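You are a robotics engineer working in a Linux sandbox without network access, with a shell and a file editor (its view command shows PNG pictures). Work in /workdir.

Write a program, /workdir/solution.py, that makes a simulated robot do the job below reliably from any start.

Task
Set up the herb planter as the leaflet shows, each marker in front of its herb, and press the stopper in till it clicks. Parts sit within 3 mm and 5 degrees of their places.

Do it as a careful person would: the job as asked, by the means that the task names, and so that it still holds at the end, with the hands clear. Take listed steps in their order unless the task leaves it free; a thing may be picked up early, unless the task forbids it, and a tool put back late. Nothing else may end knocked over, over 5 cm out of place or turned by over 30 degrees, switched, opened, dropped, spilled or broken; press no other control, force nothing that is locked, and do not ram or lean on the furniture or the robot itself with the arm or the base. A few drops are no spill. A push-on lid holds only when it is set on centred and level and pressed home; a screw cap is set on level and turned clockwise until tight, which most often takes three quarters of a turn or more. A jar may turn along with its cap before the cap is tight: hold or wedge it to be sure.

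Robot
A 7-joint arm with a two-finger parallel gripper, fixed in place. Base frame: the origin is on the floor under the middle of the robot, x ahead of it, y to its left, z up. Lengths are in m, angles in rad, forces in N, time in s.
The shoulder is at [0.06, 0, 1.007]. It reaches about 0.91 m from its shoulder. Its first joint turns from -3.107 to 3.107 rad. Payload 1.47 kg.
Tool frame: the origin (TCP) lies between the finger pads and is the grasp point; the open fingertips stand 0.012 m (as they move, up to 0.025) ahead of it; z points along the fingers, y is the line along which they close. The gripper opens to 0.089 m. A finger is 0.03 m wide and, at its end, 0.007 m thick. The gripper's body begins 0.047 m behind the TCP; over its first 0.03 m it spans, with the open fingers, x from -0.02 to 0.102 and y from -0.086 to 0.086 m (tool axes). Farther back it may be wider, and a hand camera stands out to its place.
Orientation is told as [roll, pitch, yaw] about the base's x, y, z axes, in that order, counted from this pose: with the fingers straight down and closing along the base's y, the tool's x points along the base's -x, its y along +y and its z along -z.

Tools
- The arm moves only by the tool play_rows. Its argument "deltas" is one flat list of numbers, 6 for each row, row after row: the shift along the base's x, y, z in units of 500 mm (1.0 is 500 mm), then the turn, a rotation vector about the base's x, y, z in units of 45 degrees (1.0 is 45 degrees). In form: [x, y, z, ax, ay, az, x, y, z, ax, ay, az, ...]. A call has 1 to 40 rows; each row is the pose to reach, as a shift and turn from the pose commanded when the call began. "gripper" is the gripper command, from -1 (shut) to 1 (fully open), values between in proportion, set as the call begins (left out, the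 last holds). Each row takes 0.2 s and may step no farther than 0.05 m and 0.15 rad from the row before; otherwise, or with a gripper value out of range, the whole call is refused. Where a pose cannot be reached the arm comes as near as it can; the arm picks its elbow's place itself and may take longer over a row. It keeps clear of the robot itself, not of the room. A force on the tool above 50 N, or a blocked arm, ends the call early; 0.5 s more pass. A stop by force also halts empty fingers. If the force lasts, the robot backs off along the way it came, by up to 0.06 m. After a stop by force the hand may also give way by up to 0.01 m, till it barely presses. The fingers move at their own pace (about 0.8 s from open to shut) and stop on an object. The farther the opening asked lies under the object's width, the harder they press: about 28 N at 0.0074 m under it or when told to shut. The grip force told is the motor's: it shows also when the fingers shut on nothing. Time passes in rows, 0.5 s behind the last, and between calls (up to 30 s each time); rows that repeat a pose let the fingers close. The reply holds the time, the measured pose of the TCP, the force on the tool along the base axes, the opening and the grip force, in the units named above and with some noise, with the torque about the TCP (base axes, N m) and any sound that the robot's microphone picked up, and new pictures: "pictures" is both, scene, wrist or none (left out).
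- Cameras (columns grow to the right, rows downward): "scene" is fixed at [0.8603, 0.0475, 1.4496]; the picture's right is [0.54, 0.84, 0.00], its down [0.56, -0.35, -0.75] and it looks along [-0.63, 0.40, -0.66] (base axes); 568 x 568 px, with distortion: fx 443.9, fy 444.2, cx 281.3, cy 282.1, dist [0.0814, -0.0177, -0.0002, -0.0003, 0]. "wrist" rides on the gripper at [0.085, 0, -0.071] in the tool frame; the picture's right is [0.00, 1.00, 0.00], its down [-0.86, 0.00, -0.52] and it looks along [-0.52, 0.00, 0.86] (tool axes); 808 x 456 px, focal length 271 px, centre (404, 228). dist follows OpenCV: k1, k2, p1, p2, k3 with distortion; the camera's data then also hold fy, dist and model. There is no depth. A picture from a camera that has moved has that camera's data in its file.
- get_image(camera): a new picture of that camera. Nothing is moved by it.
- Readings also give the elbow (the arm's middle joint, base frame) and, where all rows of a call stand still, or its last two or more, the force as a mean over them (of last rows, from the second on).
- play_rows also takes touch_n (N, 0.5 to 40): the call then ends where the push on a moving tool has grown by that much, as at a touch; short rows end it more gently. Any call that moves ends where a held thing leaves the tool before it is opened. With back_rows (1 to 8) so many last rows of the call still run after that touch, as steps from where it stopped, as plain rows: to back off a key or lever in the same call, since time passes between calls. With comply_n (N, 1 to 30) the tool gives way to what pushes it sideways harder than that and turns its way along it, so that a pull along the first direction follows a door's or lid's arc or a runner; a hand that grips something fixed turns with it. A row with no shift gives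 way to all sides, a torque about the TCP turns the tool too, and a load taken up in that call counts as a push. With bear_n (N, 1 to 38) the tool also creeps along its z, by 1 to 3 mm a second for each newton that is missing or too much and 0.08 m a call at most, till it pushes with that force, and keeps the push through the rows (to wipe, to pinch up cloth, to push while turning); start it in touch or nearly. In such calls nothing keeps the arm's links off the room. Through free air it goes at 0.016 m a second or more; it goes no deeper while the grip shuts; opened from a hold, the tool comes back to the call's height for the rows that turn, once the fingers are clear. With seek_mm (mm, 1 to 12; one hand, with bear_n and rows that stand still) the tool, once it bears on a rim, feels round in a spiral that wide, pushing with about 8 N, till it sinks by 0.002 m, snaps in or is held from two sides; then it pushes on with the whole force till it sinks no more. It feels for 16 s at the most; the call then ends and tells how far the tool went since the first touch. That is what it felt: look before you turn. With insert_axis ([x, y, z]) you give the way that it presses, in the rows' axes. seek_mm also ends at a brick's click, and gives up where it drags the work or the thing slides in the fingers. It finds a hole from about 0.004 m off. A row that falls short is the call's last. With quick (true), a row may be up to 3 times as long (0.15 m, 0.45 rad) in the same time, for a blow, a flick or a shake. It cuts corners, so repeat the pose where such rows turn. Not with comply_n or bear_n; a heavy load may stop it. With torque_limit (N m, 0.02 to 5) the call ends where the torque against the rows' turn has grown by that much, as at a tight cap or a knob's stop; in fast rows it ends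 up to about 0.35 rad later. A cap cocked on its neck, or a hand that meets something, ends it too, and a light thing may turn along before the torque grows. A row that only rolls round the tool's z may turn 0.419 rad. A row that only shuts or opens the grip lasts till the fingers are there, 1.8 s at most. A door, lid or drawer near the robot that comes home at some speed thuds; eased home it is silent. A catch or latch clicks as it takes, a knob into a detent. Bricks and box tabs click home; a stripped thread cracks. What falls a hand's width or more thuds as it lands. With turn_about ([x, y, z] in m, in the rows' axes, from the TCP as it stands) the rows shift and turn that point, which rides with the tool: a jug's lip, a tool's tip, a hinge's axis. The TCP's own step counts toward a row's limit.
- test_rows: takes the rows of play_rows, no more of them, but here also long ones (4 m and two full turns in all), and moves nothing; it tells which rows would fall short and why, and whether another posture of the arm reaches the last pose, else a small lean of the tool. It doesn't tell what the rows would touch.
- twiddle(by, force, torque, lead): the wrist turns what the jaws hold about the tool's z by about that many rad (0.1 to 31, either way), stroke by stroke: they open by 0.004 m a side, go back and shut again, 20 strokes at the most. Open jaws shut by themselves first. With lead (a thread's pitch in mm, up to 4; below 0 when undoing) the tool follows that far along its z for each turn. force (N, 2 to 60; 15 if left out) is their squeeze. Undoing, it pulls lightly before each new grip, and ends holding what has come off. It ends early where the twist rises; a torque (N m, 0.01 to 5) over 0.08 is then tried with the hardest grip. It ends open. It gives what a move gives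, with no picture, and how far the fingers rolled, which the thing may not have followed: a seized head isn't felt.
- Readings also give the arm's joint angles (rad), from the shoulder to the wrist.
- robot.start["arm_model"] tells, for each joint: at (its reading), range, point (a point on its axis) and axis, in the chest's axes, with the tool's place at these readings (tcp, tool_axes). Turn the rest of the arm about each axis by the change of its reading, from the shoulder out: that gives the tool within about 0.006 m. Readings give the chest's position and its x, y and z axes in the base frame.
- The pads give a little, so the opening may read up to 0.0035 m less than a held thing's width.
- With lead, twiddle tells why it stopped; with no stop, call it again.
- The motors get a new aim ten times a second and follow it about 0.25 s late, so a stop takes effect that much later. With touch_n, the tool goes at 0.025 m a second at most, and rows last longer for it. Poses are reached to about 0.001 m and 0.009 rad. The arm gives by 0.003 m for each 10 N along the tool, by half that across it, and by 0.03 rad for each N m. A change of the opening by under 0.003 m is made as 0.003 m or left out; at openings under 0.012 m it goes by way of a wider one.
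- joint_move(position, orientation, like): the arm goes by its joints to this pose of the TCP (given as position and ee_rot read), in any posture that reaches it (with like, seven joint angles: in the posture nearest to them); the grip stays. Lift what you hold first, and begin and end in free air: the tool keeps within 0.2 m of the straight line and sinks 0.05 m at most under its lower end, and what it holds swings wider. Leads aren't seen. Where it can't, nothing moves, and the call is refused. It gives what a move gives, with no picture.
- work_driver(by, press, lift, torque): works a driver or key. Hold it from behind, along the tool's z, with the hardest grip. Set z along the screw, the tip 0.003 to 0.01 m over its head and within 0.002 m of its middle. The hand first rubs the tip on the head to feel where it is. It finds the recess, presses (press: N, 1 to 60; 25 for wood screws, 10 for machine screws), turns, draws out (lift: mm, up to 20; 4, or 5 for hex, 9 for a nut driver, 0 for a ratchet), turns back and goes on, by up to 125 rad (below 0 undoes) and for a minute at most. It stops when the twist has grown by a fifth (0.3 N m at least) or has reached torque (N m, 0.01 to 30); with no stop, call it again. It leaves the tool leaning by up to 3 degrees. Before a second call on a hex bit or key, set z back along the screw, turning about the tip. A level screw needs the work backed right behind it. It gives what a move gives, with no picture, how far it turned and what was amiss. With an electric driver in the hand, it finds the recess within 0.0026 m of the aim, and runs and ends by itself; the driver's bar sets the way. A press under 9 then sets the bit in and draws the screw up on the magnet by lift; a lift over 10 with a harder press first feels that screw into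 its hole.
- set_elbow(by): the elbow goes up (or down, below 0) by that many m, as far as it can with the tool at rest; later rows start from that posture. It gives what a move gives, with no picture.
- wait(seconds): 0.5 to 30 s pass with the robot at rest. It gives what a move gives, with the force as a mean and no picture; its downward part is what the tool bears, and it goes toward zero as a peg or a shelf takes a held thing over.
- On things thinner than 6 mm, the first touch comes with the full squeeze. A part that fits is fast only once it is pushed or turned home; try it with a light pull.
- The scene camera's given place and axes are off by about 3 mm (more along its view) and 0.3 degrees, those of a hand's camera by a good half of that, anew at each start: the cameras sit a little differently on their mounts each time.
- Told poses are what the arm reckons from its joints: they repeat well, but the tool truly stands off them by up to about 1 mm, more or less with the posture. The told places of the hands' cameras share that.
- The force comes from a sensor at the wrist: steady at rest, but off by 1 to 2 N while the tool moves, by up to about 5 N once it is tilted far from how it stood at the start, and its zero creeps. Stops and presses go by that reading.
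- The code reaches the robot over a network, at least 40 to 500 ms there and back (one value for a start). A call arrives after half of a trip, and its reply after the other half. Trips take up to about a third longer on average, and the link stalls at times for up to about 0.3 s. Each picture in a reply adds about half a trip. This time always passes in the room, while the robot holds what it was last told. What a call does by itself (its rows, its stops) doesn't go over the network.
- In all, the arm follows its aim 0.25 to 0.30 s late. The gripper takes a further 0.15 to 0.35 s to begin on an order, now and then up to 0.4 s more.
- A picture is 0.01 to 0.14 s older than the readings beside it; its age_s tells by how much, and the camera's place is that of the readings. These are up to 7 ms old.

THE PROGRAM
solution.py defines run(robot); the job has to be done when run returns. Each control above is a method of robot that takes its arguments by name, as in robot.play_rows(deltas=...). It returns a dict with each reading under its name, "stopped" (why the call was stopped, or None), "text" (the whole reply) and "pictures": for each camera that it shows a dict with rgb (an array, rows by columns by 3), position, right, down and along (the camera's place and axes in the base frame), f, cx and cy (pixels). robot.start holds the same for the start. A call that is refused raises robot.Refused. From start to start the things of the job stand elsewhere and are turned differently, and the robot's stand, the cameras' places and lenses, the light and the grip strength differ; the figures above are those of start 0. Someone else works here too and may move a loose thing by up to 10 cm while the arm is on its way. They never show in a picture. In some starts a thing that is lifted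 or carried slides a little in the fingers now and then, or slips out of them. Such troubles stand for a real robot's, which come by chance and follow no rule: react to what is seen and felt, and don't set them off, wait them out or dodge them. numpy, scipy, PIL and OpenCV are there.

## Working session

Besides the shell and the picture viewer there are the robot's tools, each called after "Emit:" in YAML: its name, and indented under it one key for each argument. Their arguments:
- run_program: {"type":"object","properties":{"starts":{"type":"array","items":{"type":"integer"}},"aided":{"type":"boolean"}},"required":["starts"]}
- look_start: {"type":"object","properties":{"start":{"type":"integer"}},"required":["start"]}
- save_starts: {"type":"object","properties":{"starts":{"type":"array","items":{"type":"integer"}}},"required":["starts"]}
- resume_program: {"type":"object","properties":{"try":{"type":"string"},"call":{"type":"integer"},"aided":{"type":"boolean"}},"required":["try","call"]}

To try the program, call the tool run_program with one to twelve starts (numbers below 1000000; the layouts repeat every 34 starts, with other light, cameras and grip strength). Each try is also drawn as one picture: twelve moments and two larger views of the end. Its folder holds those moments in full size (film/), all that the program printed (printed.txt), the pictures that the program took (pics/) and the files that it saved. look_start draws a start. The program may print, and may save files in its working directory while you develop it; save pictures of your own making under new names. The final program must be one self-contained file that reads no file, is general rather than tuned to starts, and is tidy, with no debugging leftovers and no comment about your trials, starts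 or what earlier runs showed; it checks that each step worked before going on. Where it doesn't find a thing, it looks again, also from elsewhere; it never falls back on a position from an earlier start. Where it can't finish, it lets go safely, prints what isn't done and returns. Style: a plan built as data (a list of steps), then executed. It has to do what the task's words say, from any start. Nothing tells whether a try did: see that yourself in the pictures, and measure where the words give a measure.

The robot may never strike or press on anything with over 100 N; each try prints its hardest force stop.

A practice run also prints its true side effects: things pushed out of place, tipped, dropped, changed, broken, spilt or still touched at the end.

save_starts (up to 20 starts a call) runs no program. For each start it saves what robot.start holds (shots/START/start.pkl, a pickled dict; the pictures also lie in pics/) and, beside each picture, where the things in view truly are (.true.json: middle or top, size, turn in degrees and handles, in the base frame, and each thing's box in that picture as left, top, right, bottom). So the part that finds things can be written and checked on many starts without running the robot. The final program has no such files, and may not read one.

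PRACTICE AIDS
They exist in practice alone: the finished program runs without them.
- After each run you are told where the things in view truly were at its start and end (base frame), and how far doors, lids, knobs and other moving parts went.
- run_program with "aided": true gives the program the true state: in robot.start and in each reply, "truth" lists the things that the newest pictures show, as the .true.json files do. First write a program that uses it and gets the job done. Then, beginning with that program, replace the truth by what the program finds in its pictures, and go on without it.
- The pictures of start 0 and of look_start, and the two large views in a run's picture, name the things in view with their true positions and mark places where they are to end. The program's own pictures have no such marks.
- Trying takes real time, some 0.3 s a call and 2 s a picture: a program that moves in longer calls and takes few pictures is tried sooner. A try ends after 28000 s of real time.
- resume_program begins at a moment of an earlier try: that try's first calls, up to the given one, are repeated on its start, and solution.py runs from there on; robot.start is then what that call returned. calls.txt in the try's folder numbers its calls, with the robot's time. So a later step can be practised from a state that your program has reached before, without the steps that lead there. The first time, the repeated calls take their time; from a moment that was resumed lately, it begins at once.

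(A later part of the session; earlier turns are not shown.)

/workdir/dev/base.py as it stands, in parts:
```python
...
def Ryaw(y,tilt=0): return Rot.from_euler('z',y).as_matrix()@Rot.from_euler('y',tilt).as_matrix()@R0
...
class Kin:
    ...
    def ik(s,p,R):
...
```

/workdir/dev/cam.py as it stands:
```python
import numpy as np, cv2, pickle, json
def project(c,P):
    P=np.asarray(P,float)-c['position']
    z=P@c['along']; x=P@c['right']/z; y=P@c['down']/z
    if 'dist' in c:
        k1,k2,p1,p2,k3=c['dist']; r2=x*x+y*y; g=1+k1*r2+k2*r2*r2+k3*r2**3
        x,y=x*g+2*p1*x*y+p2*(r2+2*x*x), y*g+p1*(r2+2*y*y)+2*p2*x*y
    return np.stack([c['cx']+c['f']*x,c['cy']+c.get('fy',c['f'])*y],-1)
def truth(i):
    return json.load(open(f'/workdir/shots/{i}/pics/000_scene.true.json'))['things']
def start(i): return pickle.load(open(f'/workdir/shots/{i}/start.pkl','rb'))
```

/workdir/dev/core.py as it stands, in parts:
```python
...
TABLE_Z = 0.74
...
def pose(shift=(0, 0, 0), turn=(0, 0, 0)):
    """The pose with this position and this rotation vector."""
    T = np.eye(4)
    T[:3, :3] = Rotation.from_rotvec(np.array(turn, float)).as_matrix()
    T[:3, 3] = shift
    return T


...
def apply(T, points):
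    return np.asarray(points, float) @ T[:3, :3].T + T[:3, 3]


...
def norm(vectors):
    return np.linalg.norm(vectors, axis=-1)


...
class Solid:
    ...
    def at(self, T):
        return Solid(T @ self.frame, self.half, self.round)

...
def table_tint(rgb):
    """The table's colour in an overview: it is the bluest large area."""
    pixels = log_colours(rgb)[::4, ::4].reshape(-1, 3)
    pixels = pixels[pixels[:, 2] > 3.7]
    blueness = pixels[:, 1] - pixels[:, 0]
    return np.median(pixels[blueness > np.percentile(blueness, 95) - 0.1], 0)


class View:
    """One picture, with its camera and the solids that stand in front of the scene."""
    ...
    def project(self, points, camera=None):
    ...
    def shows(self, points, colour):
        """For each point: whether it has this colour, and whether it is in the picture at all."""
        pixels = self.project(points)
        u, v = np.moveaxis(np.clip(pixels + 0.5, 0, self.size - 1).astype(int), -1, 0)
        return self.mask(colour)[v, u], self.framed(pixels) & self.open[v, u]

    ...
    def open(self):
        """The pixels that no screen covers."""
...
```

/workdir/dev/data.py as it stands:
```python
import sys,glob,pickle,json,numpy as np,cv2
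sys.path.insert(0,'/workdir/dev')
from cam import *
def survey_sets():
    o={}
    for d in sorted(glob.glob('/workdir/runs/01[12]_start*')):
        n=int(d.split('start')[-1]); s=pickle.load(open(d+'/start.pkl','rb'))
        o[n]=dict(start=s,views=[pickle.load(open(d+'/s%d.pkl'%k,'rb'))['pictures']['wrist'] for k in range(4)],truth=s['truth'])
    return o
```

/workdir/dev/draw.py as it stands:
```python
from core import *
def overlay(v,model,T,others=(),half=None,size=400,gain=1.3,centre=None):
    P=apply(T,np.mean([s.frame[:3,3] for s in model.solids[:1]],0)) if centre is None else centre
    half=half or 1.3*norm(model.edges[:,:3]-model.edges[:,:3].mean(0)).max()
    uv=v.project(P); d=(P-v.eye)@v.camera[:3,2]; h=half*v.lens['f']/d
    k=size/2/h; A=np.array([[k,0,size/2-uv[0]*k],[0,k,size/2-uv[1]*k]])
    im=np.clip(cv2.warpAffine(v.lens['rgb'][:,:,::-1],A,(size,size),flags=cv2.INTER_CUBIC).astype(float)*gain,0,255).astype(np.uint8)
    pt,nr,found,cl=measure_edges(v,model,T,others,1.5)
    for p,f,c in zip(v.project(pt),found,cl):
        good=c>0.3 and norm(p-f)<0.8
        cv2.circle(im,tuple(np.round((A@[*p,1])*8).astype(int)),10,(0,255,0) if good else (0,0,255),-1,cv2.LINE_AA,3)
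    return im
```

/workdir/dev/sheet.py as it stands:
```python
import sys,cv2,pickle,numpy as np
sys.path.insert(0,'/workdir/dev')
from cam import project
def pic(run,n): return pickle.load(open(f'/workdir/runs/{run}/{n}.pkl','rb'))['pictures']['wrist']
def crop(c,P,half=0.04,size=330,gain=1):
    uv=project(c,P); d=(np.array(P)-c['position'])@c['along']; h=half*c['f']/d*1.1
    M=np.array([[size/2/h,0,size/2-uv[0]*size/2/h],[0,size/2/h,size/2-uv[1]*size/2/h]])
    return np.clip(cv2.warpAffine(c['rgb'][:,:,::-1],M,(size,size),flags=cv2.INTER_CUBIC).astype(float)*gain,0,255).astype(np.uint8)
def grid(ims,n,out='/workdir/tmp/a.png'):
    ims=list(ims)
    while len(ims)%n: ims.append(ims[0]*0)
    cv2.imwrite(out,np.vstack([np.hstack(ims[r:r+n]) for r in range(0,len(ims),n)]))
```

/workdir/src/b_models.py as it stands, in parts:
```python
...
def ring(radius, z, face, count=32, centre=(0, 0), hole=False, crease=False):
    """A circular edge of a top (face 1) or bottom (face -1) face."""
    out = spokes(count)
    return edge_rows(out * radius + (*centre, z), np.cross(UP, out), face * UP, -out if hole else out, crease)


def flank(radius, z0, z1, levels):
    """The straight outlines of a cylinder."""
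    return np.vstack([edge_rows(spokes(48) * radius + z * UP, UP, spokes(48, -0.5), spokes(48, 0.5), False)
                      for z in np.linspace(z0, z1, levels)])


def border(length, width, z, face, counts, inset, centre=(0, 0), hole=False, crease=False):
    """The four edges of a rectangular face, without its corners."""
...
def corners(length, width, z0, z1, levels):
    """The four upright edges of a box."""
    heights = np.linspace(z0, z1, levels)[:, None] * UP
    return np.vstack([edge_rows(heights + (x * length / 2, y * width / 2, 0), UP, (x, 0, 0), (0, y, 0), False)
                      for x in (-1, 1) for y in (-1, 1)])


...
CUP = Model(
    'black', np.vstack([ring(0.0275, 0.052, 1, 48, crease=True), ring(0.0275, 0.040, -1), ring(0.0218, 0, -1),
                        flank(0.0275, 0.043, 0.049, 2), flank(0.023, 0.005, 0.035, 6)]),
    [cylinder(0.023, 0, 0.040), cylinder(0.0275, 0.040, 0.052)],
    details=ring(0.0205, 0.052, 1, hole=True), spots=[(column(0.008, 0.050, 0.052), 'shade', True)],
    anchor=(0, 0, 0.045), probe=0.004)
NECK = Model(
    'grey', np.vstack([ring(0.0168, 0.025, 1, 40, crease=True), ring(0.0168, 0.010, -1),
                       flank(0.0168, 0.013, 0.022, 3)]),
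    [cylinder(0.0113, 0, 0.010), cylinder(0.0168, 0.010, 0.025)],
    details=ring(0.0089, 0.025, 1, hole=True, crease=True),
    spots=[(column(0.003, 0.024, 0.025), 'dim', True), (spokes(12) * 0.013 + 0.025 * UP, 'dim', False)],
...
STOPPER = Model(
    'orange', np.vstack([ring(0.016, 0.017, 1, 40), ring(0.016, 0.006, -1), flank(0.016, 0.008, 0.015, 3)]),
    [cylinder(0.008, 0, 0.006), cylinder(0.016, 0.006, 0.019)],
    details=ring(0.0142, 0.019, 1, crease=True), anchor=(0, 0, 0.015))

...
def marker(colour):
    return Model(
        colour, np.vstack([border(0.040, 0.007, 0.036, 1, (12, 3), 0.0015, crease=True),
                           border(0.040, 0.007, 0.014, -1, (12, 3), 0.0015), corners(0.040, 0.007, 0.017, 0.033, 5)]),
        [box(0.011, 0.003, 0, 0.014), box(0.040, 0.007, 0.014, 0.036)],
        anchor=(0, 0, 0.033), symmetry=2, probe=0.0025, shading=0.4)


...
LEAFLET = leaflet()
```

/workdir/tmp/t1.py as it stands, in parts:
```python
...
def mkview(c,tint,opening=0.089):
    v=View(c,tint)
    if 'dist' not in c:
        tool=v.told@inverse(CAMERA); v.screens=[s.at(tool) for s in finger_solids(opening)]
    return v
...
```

View /workdir/tmp/a.png

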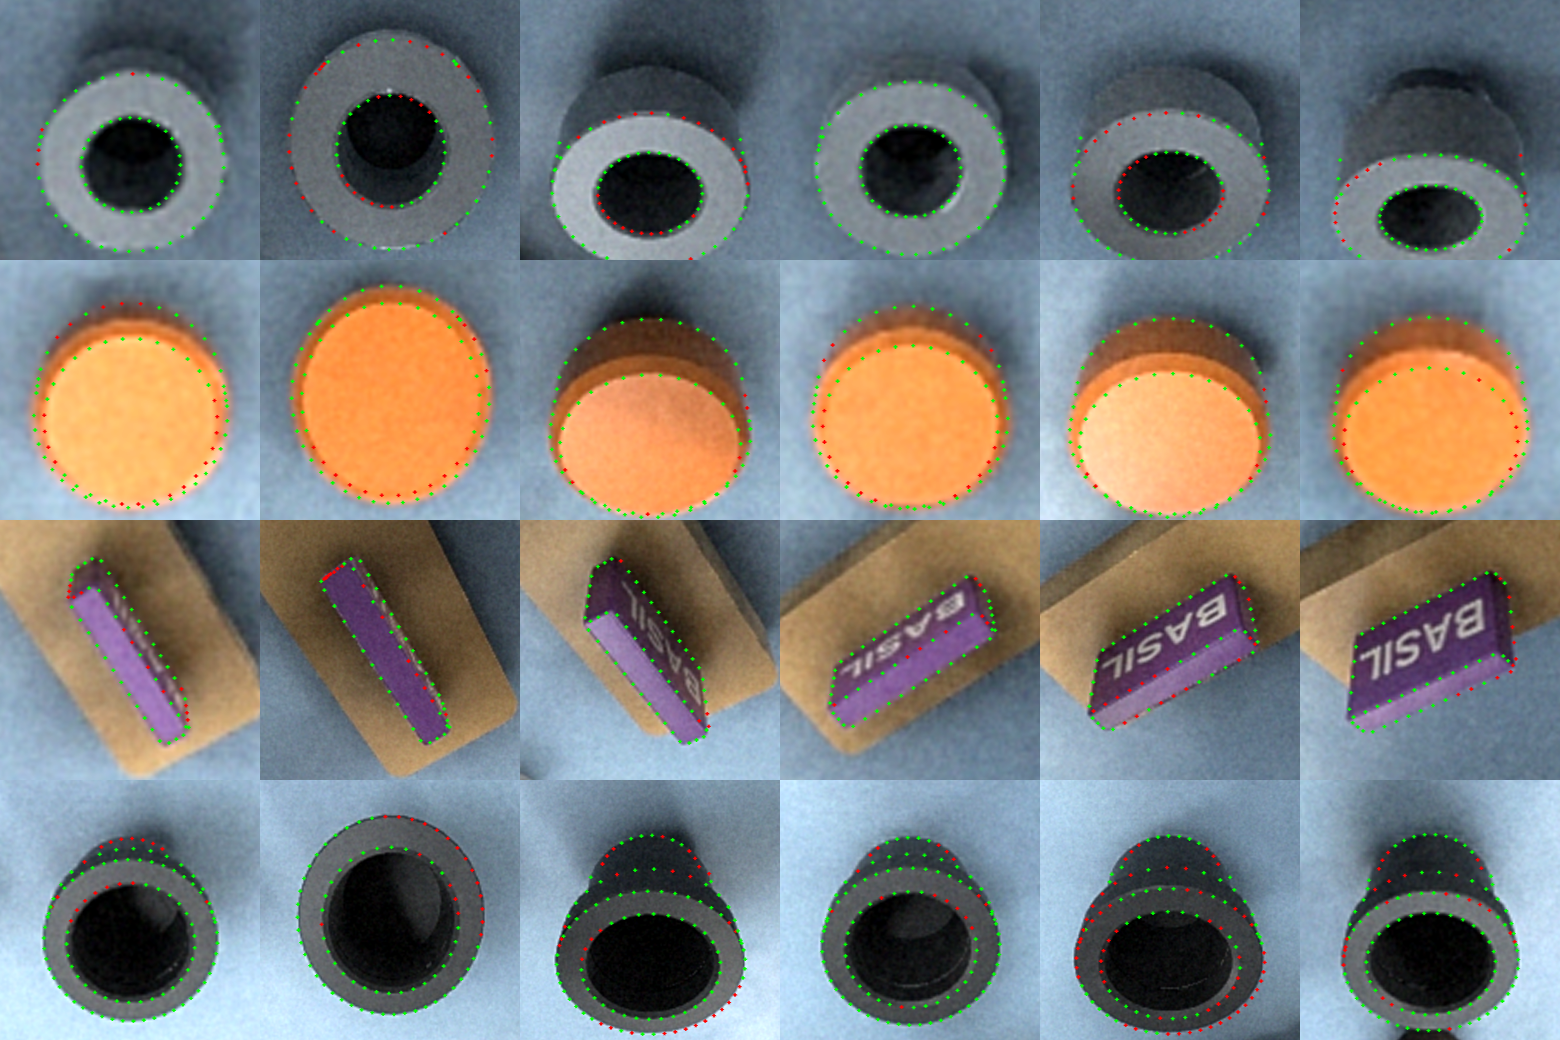

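```bash
cd /workdir && python3 - <<'E'
s=open('src/b_models.py').read()
s=s.replace("ring(0.0218, 0, -1),","ring(0.0205, 0, -1),").replace("flank(0.023, 0.005, 0.035, 6)","flank(0.0233, 0.008, 0.035, 6)")
s=s.replace("details=ring(0.0205, 0.052, 1, hole=True),","details=ring(0.0204, 0.052, 1, hole=True, crease=True),")
s=s.replace("ring(0.0168, 0.025, 1, 40, crease=True)","ring(0.0167, 0.0245, 1, 40, crease=True)").replace("details=ring(0.0089, 0.025, 1,","details=ring(0.0089, 0.0245, 1,")
s=s.replace("ring(0.016, 0.017, 1, 40)","ring(0.0159, 0.0167, 1, 40)").replace("ring(0.0142, 0.019, 1, crease=True)","ring(0.0141, 0.019, 1, crease=True)")
s=s.replace("""border(0.040, 0.007, 0.036, 1, (12, 3), 0.0015, crease=True),
                           border(0.040, 0.007, 0.014, -1, (12, 3), 0.0015), corners(0.040, 0.007, 0.017, 0.033, 5)]),""","""border(0.0394, 0.0068, 0.0356, 1, (12, 3), 0.0015, crease=True),
                           border(0.0394, 0.0068, 0.014, -1, (12, 3), 0.0015),
                           corners(0.0394, 0.0068, 0.017, 0.033, 5)]),""")
open('src/b_models.py','w').write(s)
E
cat src/[a-c]_*.py > dev/core.py; cat > tmp/t8.py <<'E'
from t1 import *
from draw import *
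from sheet import pic,grid as sgrid
np.set_printoptions(precision=2,suppress=True,linewidth=200)
cs=[pic('004_start26','L%d'%i) for i in range(7)]
tint=table_tint(start(26)['pictures']['wrist']['rgb'])
views=[mkview(c,tint) for c in cs]
t=[t for t in truth(26) if t['name']=='leaflet'][0]; print(t)
T=pose((*t['centre'][:2],TABLE_Z),(0,0,np.radians(t['yaw'])))@pose((0,-0.0965,0))
ims=[]
for v in views[:6]:
    im=v.lens['rgb'][:,:,::-1].copy()
    s=LEAFLET.solids[0].at(T)
    c=v.project(apply(s.frame,np.array([(-1,-1,1),(1,-1,1),(1,1,1),(-1,1,1)])*s.half))
    cv2.polylines(im,[c.astype(np.int32)],True,(0,0,255),1); ims.append(cv2.resize(im,None,fx=0.64,fy=0.64,interpolation=cv2.INTER_AREA))
sgrid(ims,3)
E
dev/py tmp/t8.py
```

```text
{'name': 'leaflet', 'centre': [0.766, 0.042, 0.873], 'size': [0.42, 0.193, 0.265], 'yaw': -74.0, 'tilt': 0, 'foot_top_z': [0.74, 1.005], 'box': [156, 137, 299, 308]}
```

View /workdir/tmp/a.png

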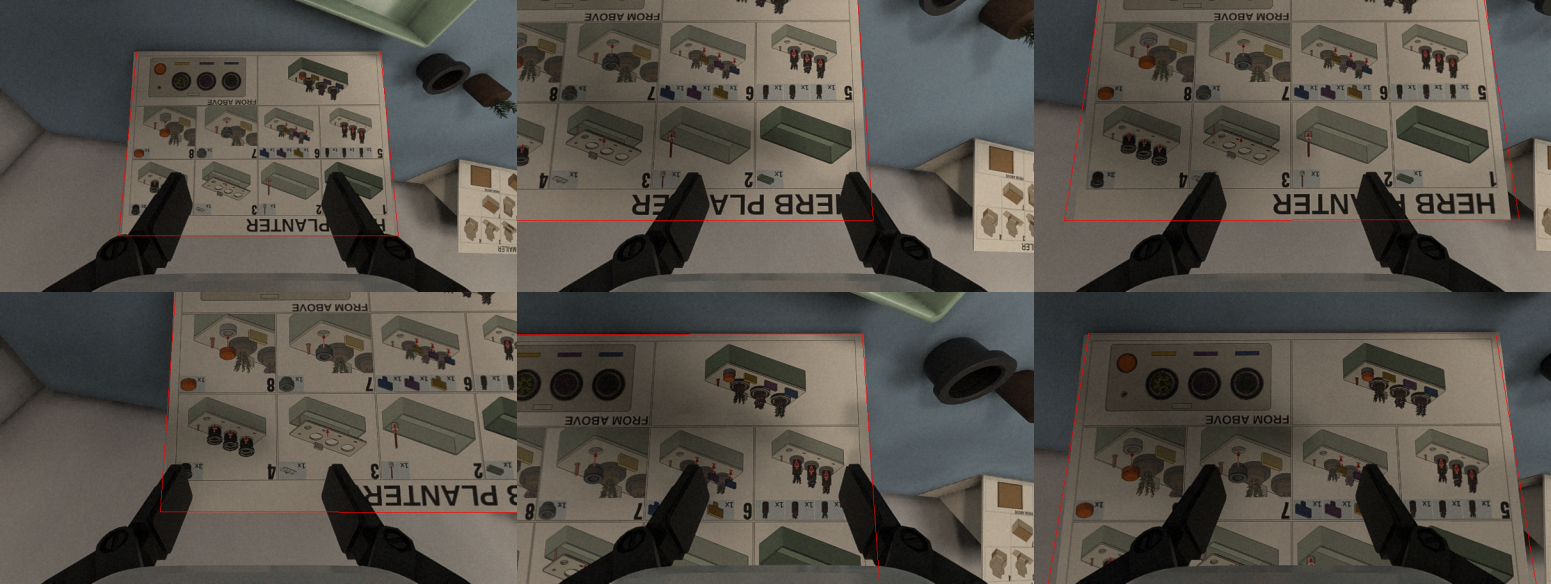

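```bash
cd /workdir && cat > tmp/t9.py <<'E'
from t1 import *
from sheet import grid as sgrid
ims=[]
for n,d in survey_sets().items():
    tint=np.median([table_tint(c['rgb']) for c in d['views']],0)
    views=[mkview(c,tint) for c in d['views']]
    t=d['truth'][0]; az=np.arctan2(t['centre'][1],t['centre'][0]-0.06)
    u,w=np.meshgrid(np.linspace(0.8,-0.8,520),np.linspace(1.05,0.0,341))
    P=np.stack([0.06+w*np.cos(az)-u*np.sin(az),w*np.sin(az)+u*np.cos(az),0*u+TABLE_Z],-1)
    acc=np.zeros(P.shape); best=np.zeros(u.shape)
    for v in views:
        px=v.project(P); _,seen=v.shows(P,'table'); wt=seen/norm(P-v.eye)
        c=cv2.remap(v.image,px.astype(np.float32),None,cv2.INTER_LINEAR); m=wt>best; acc[m]=c[m]; best[m]=wt[m]
    im=np.clip(acc[:,:,::-1]*130/acc[best>0].mean(),0,255).astype(np.uint8).copy()
    cv2.putText(im,str(n),(5,20),0,0.7,(0,255,255),2); ims.append(im)
sgrid(ims[:9],3)
E
dev/py tmp/t9.py
```

```text
(no output)
```

View /workdir/tmp/a.png

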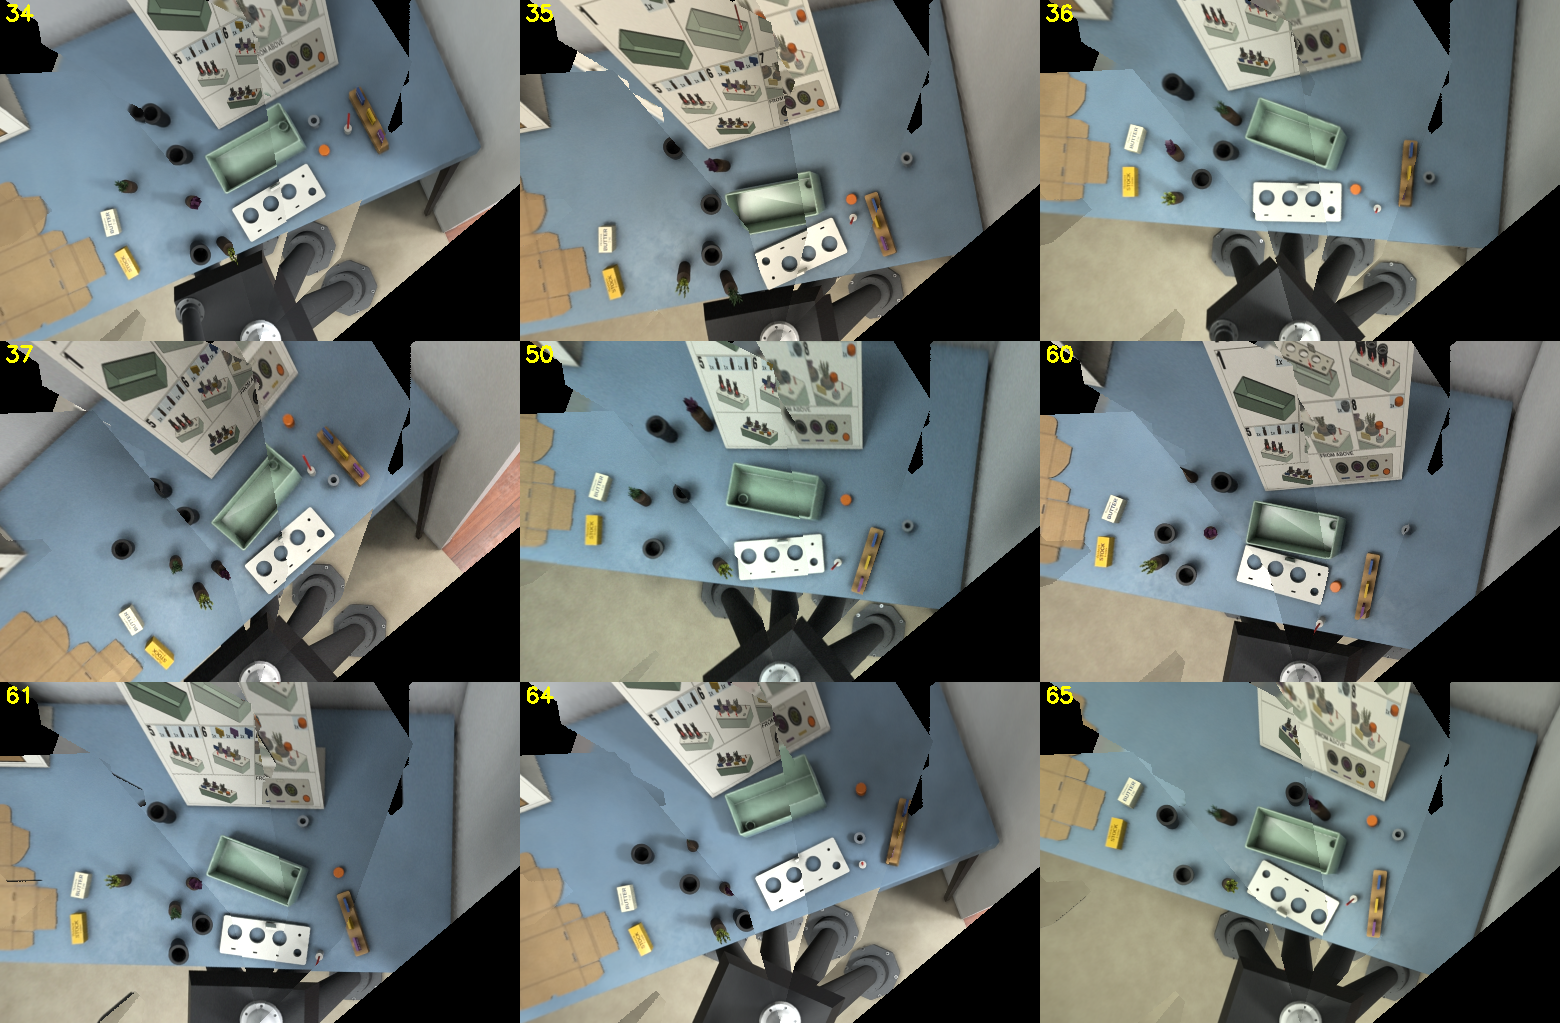

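```bash
cd /workdir && cat > tmp/r1.py <<'E'
from base import *
from cam import *
k=Kin(start(0))
for z in (0.77,0.85,0.92,0.98):
  for tilt in (0,10,20,30):
    o=[]
    for r in np.arange(0.66,0.92,0.005):
        q=k.ik(np.array([0.06+r,0,z]),Ryaw(np.pi,np.radians(tilt)))
        if q is None: break
        o.append((r,q[3]))
    print(z,tilt,'max %.3f j4 %.2f'%o[-1],' j4>0.7: %.3f'%max([r for r,j in o if j>0.7]+[0]),' j4>0.9: %.3f'%max([r for r,j in o if j>0.9]+[0]))
for n in range(34):
    T=truth(n); p=[t for t in T if t['name']=='green herb planter'][0]; c,s=np.cos(np.radians(p['yaw'])),np.sin(np.radians(p['yaw']))
    def r(x,y): return np.hypot(p['centre'][0]+c*x-s*y-0.06,p['centre'][1]+s*x+c*y)
    far=sorted([(np.hypot(t['centre'][0]-0.06,t['centre'][1]),t['name']) for t in T if t['name'] not in('leaflet','marker holder','stock carton','butter portion')])
    print(n,'seats float %.2f tab %.2f cups %.2f marks %.2f neck %.2f'%(r(.106,.03),r(.01,.05),max(r(-.095,.012),r(.045,.012)),max(r(-.095,-.04),r(.045,-.04)),r(.106,-.024)),[(n.split()[-1],round(float(a),2)) for a,n in far if a>0.68 or a<0.27])
E
dev/py tmp/r1.py
```

```text
0.77 0 max 0.725 j4 0.44  j4>0.7: 0.715  j4>0.9: 0.700
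0.77 10 max 0.765 j4 0.55  j4>0.7: 0.755  j4>0.9: 0.745
0.77 20 max 0.800 j4 0.62  j4>0.7: 0.795  j4>0.9: 0.780
0.77 30 max 0.835 j4 0.47  j4>0.7: 0.825  j4>0.9: 0.815
0.85 0 max 0.715 j4 0.62  j4>0.7: 0.710  j4>0.9: 0.695
0.85 10 max 0.760 j4 0.58  j4>0.7: 0.755  j4>0.9: 0.740
0.85 20 max 0.800 j4 0.59  j4>0.7: 0.795  j4>0.9: 0.780
0.85 30 max 0.835 j4 0.59  j4>0.7: 0.830  j4>0.9: 0.815
0.92 0 max 0.705 j4 0.45  j4>0.7: 0.695  j4>0.9: 0.680
0.92 10 max 0.750 j4 0.50  j4>0.7: 0.740  j4>0.9: 0.730
0.92 20 max 0.790 j4 0.62  j4>0.7: 0.785  j4>0.9: 0.770
0.92 30 max 0.830 j4 0.56  j4>0.7: 0.820  j4>0.9: 0.810
0.98 0 max 0.685 j4 0.54  j4>0.7: 0.675  j4>0.9: 0.665
0.98 10 max 0.730 j4 0.62  j4>0.7: 0.725  j4>0.9: 0.710
0.98 20 max 0.775 j4 0.64  j4>0.7: 0.770  j4>0.9: 0.755
0.98 30 max 0.820 j4 0.51  j4>0.7: 0.810  j4>0.9: 0.800
0 seats float 0.66 tab 0.63 cups 0.61 marks 0.57 neck 0.62 [('neck', 0.69), ('float', 0.7), ('marker', 0.72), ('cup', 0.74), ('marker', 0.75), ('marker', 0.79)]
1 seats float 0.49 tab 0.48 cups 0.45 marks 0.40 neck 0.44 [('seedling', 0.26)]
2 seats float 0.62 tab 0.66 cups 0.67 marks 0.62 neck 0.57 [('seedling', 0.68), ('seedling', 0.71), ('cup', 0.84)]
3 seats float 0.66 tab 0.60 cups 0.60 marks 0.57 neck 0.63 [('marker', 0.71), ('marker', 0.73), ('marker', 0.77), ('stopper', 0.8)]
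4 seats float 0.66 tab 0.67 cups 0.64 marks 0.59 neck 0.60 [('cup', 0.81)]
5 seats float 0.51 tab 0.53 cups 0.52 marks 0.47 neck 0.46 [('cup', 0.73)]
6 seats float 0.66 tab 0.66 cups 0.63 marks 0.58 neck 0.61 [('seedling', 0.69), ('neck', 0.7), ('cup', 0.83)]
7 seats float 0.55 tab 0.57 cups 0.55 marks 0.50 neck 0.50 [('seedling', 0.69), ('stopper', 0.7)]
8 seats float 0.55 tab 0.57 cups 0.56 marks 0.51 neck 0.49 [('cup', 0.84)]
9 seats float 0.68 tab 0.67 cups 0.64 marks 0.59 neck 0.63 [('cup', 0.68), ('cup', 0.72), ('cup', 0.77)]
10 seats float 0.58 tab 0.57 cups 0.54 marks 0.49 neck 0.53 []
11 seats float 0.63 tab 0.64 cups 0.60 marks 0.55 neck 0.58 [('seedling', 0.71)]
12 seats float 0.65 tab 0.67 cups 0.65 marks 0.60 neck 0.60 [('marker', 0.68), ('seedling', 0.7), ('cup', 0.71), ('marker', 0.73), ('marker', 0.78), ('cup', 0.79)]
13 seats float 0.55 tab 0.59 cups 0.60 marks 0.55 neck 0.50 [('cup', 0.81)]
14 seats float 0.56 tab 0.57 cups 0.54 marks 0.49 neck 0.51 []
15 seats float 0.55 tab 0.58 cups 0.57 marks 0.52 neck 0.50 [('seedling', 0.69)]
16 seats float 0.57 tab 0.53 cups 0.57 marks 0.62 neck 0.62 [('seedling', 0.69), ('seedling', 0.82), ('cup', 0.83)]
17 seats float 0.48 tab 0.53 cups 0.54 marks 0.50 neck 0.43 [('float', 0.26), ('cup', 0.7), ('cup', 0.78)]
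18 seats float 0.63 tab 0.62 cups 0.59 marks 0.54 neck 0.58 [('seedling', 0.68)]
19 seats float 0.66 tab 0.69 cups 0.67 marks 0.62 neck 0.61 [('cup', 0.7), ('neck', 0.71), ('cup', 0.79)]
20 seats float 0.63 tab 0.65 cups 0.63 marks 0.58 neck 0.57 [('seedling', 0.72), ('cup', 0.8)]
21 seats float 0.59 tab 0.59 cups 0.56 marks 0.51 neck 0.54 [('cup', 0.75)]
22 seats float 0.58 tab 0.61 cups 0.61 marks 0.56 neck 0.52 [('marker', 0.69), ('cup', 0.7), ('seedling', 0.72), ('seedling', 0.79)]
23 seats float 0.55 tab 0.57 cups 0.56 marks 0.51 neck 0.49 [('cup', 0.72)]
24 seats float 0.62 tab 0.61 cups 0.59 marks 0.54 neck 0.58 [('marker', 0.69), ('neck', 0.69), ('stopper', 0.71)]
25 seats float 0.53 tab 0.61 cups 0.67 marks 0.63 neck 0.49 [('cup', 0.74), ('cup', 0.82)]
26 seats float 0.49 tab 0.52 cups 0.51 marks 0.46 neck 0.44 [('float', 0.2), ('seedling', 0.71)]
27 seats float 0.47 tab 0.51 cups 0.52 marks 0.48 neck 0.42 [('deck', 0.26), ('cup', 0.69)]
28 seats float 0.65 tab 0.67 cups 0.63 marks 0.58 neck 0.60 [('stopper', 0.7), ('marker', 0.73), ('seedling', 0.8)]
29 seats float 0.49 tab 0.49 cups 0.46 marks 0.41 neck 0.44 [('float', 0.24)]
30 seats float 0.61 tab 0.62 cups 0.70 marks 0.75 neck 0.66 [('marker', 0.69), ('marker', 0.75), ('stopper', 0.76)]
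31 seats float 0.56 tab 0.60 cups 0.60 marks 0.55 neck 0.51 [('cup', 0.69), ('cup', 0.73)]
32 seats float 0.50 tab 0.50 cups 0.47 marks 0.42 neck 0.45 []
33 seats float 0.61 tab 0.66 cups 0.68 marks 0.63 neck 0.55 [('seedling', 0.7), ('seedling', 0.72), ('stopper', 0.73), ('cup', 0.75)]
```

```bash
cd /workdir && cat > tmp/r2.py <<'E'
from t1 import *
from sheet import grid as sgrid
for n in range(34):
    T=[t for t in truth(n) if t['name'] in M and t['name']!='leaflet']; az=lambda p:np.degrees(np.arctan2(p[1],p[0]-0.06))
    a=[az(t['centre']) for t in T]; s=start(n)
    print('%d: pl %.0f [%.0f %.0f] tcp %.0f n%d'%(n,a[0],min(a),max(a),az(s['position']),len(T)),end=' | ')
ims=[]
for n in (0,2,4,6,9,13):
    c=start(n)['pictures']['scene']; v=View(c,np.zeros(3)); im=c['rgb'][:,:,::-1].copy()
    for z in np.arange(0.74,1.7,0.1):
        cv2.circle(im,tuple(v.project(np.array([-0.10,0.17,z])).astype(int)),2,(0,0,255),-1)
    ims.append(cv2.resize(im,(450,450)))
sgrid(ims,3)
E
dev/py tmp/r2.py
```

```text
0: pl 66 [35 106] tcp 37 n14 | 1: pl -11 [-59 41] tcp 23 n14 | 2: pl 49 [10 90] tcp 15 n14 | 3: pl -43 [-68 2] tcp 9 n14 | 4: pl 54 [16 92] tcp 85 n14 | 5: pl -3 [-52 44] tcp 8 n14 | 6: pl 53 [9 96] tcp 96 n14 | 7: pl 51 [12 86] tcp 29 n14 | 8: pl 54 [15 90] tcp 72 n14 | 9: pl 53 [17 93] tcp 56 n14 | 10: pl -6 [-42 39] tcp -32 n14 | 11: pl 50 [15 88] tcp 69 n14 | 12: pl 51 [19 90] tcp 84 n14 | 13: pl 12 [-28 55] tcp -1 n14 | 14: pl 44 [0 90] tcp 102 n14 | 15: pl 57 [18 95] tcp 100 n14 | 16: pl -38 [-79 4] tcp -64 n14 | 17: pl 17 [-27 62] tcp 16 n14 | 18: pl 2 [-40 40] tcp -20 n14 | 19: pl 46 [11 85] tcp 56 n14 | 20: pl 49 [12 89] tcp 77 n14 | 21: pl 41 [7 88] tcp 56 n14 | 22: pl 62 [14 98] tcp 46 n14 | 23: pl 12 [-31 55] tcp 78 n14 | 24: pl 31 [-6 75] tcp 20 n14 | 25: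 pl 18 [-23 56] tcp 4 n14 | 26: pl 11 [-29 59] tcp -13 n14 | 27: pl 1 [-50 49] tcp 16 n14 | 28: pl 50 [21 89] tcp 44 n14 | 29: pl -1 [-49 59] tcp 61 n14 | 30: pl 24 [-10 63] tcp 28 n14 | 31: pl 18 [-19 55] tcp -4 n14 | 32: pl -3 [-39 47] tcp 19 n14 | 33: pl 51 [16 91] tcp 76 n14 | 
```

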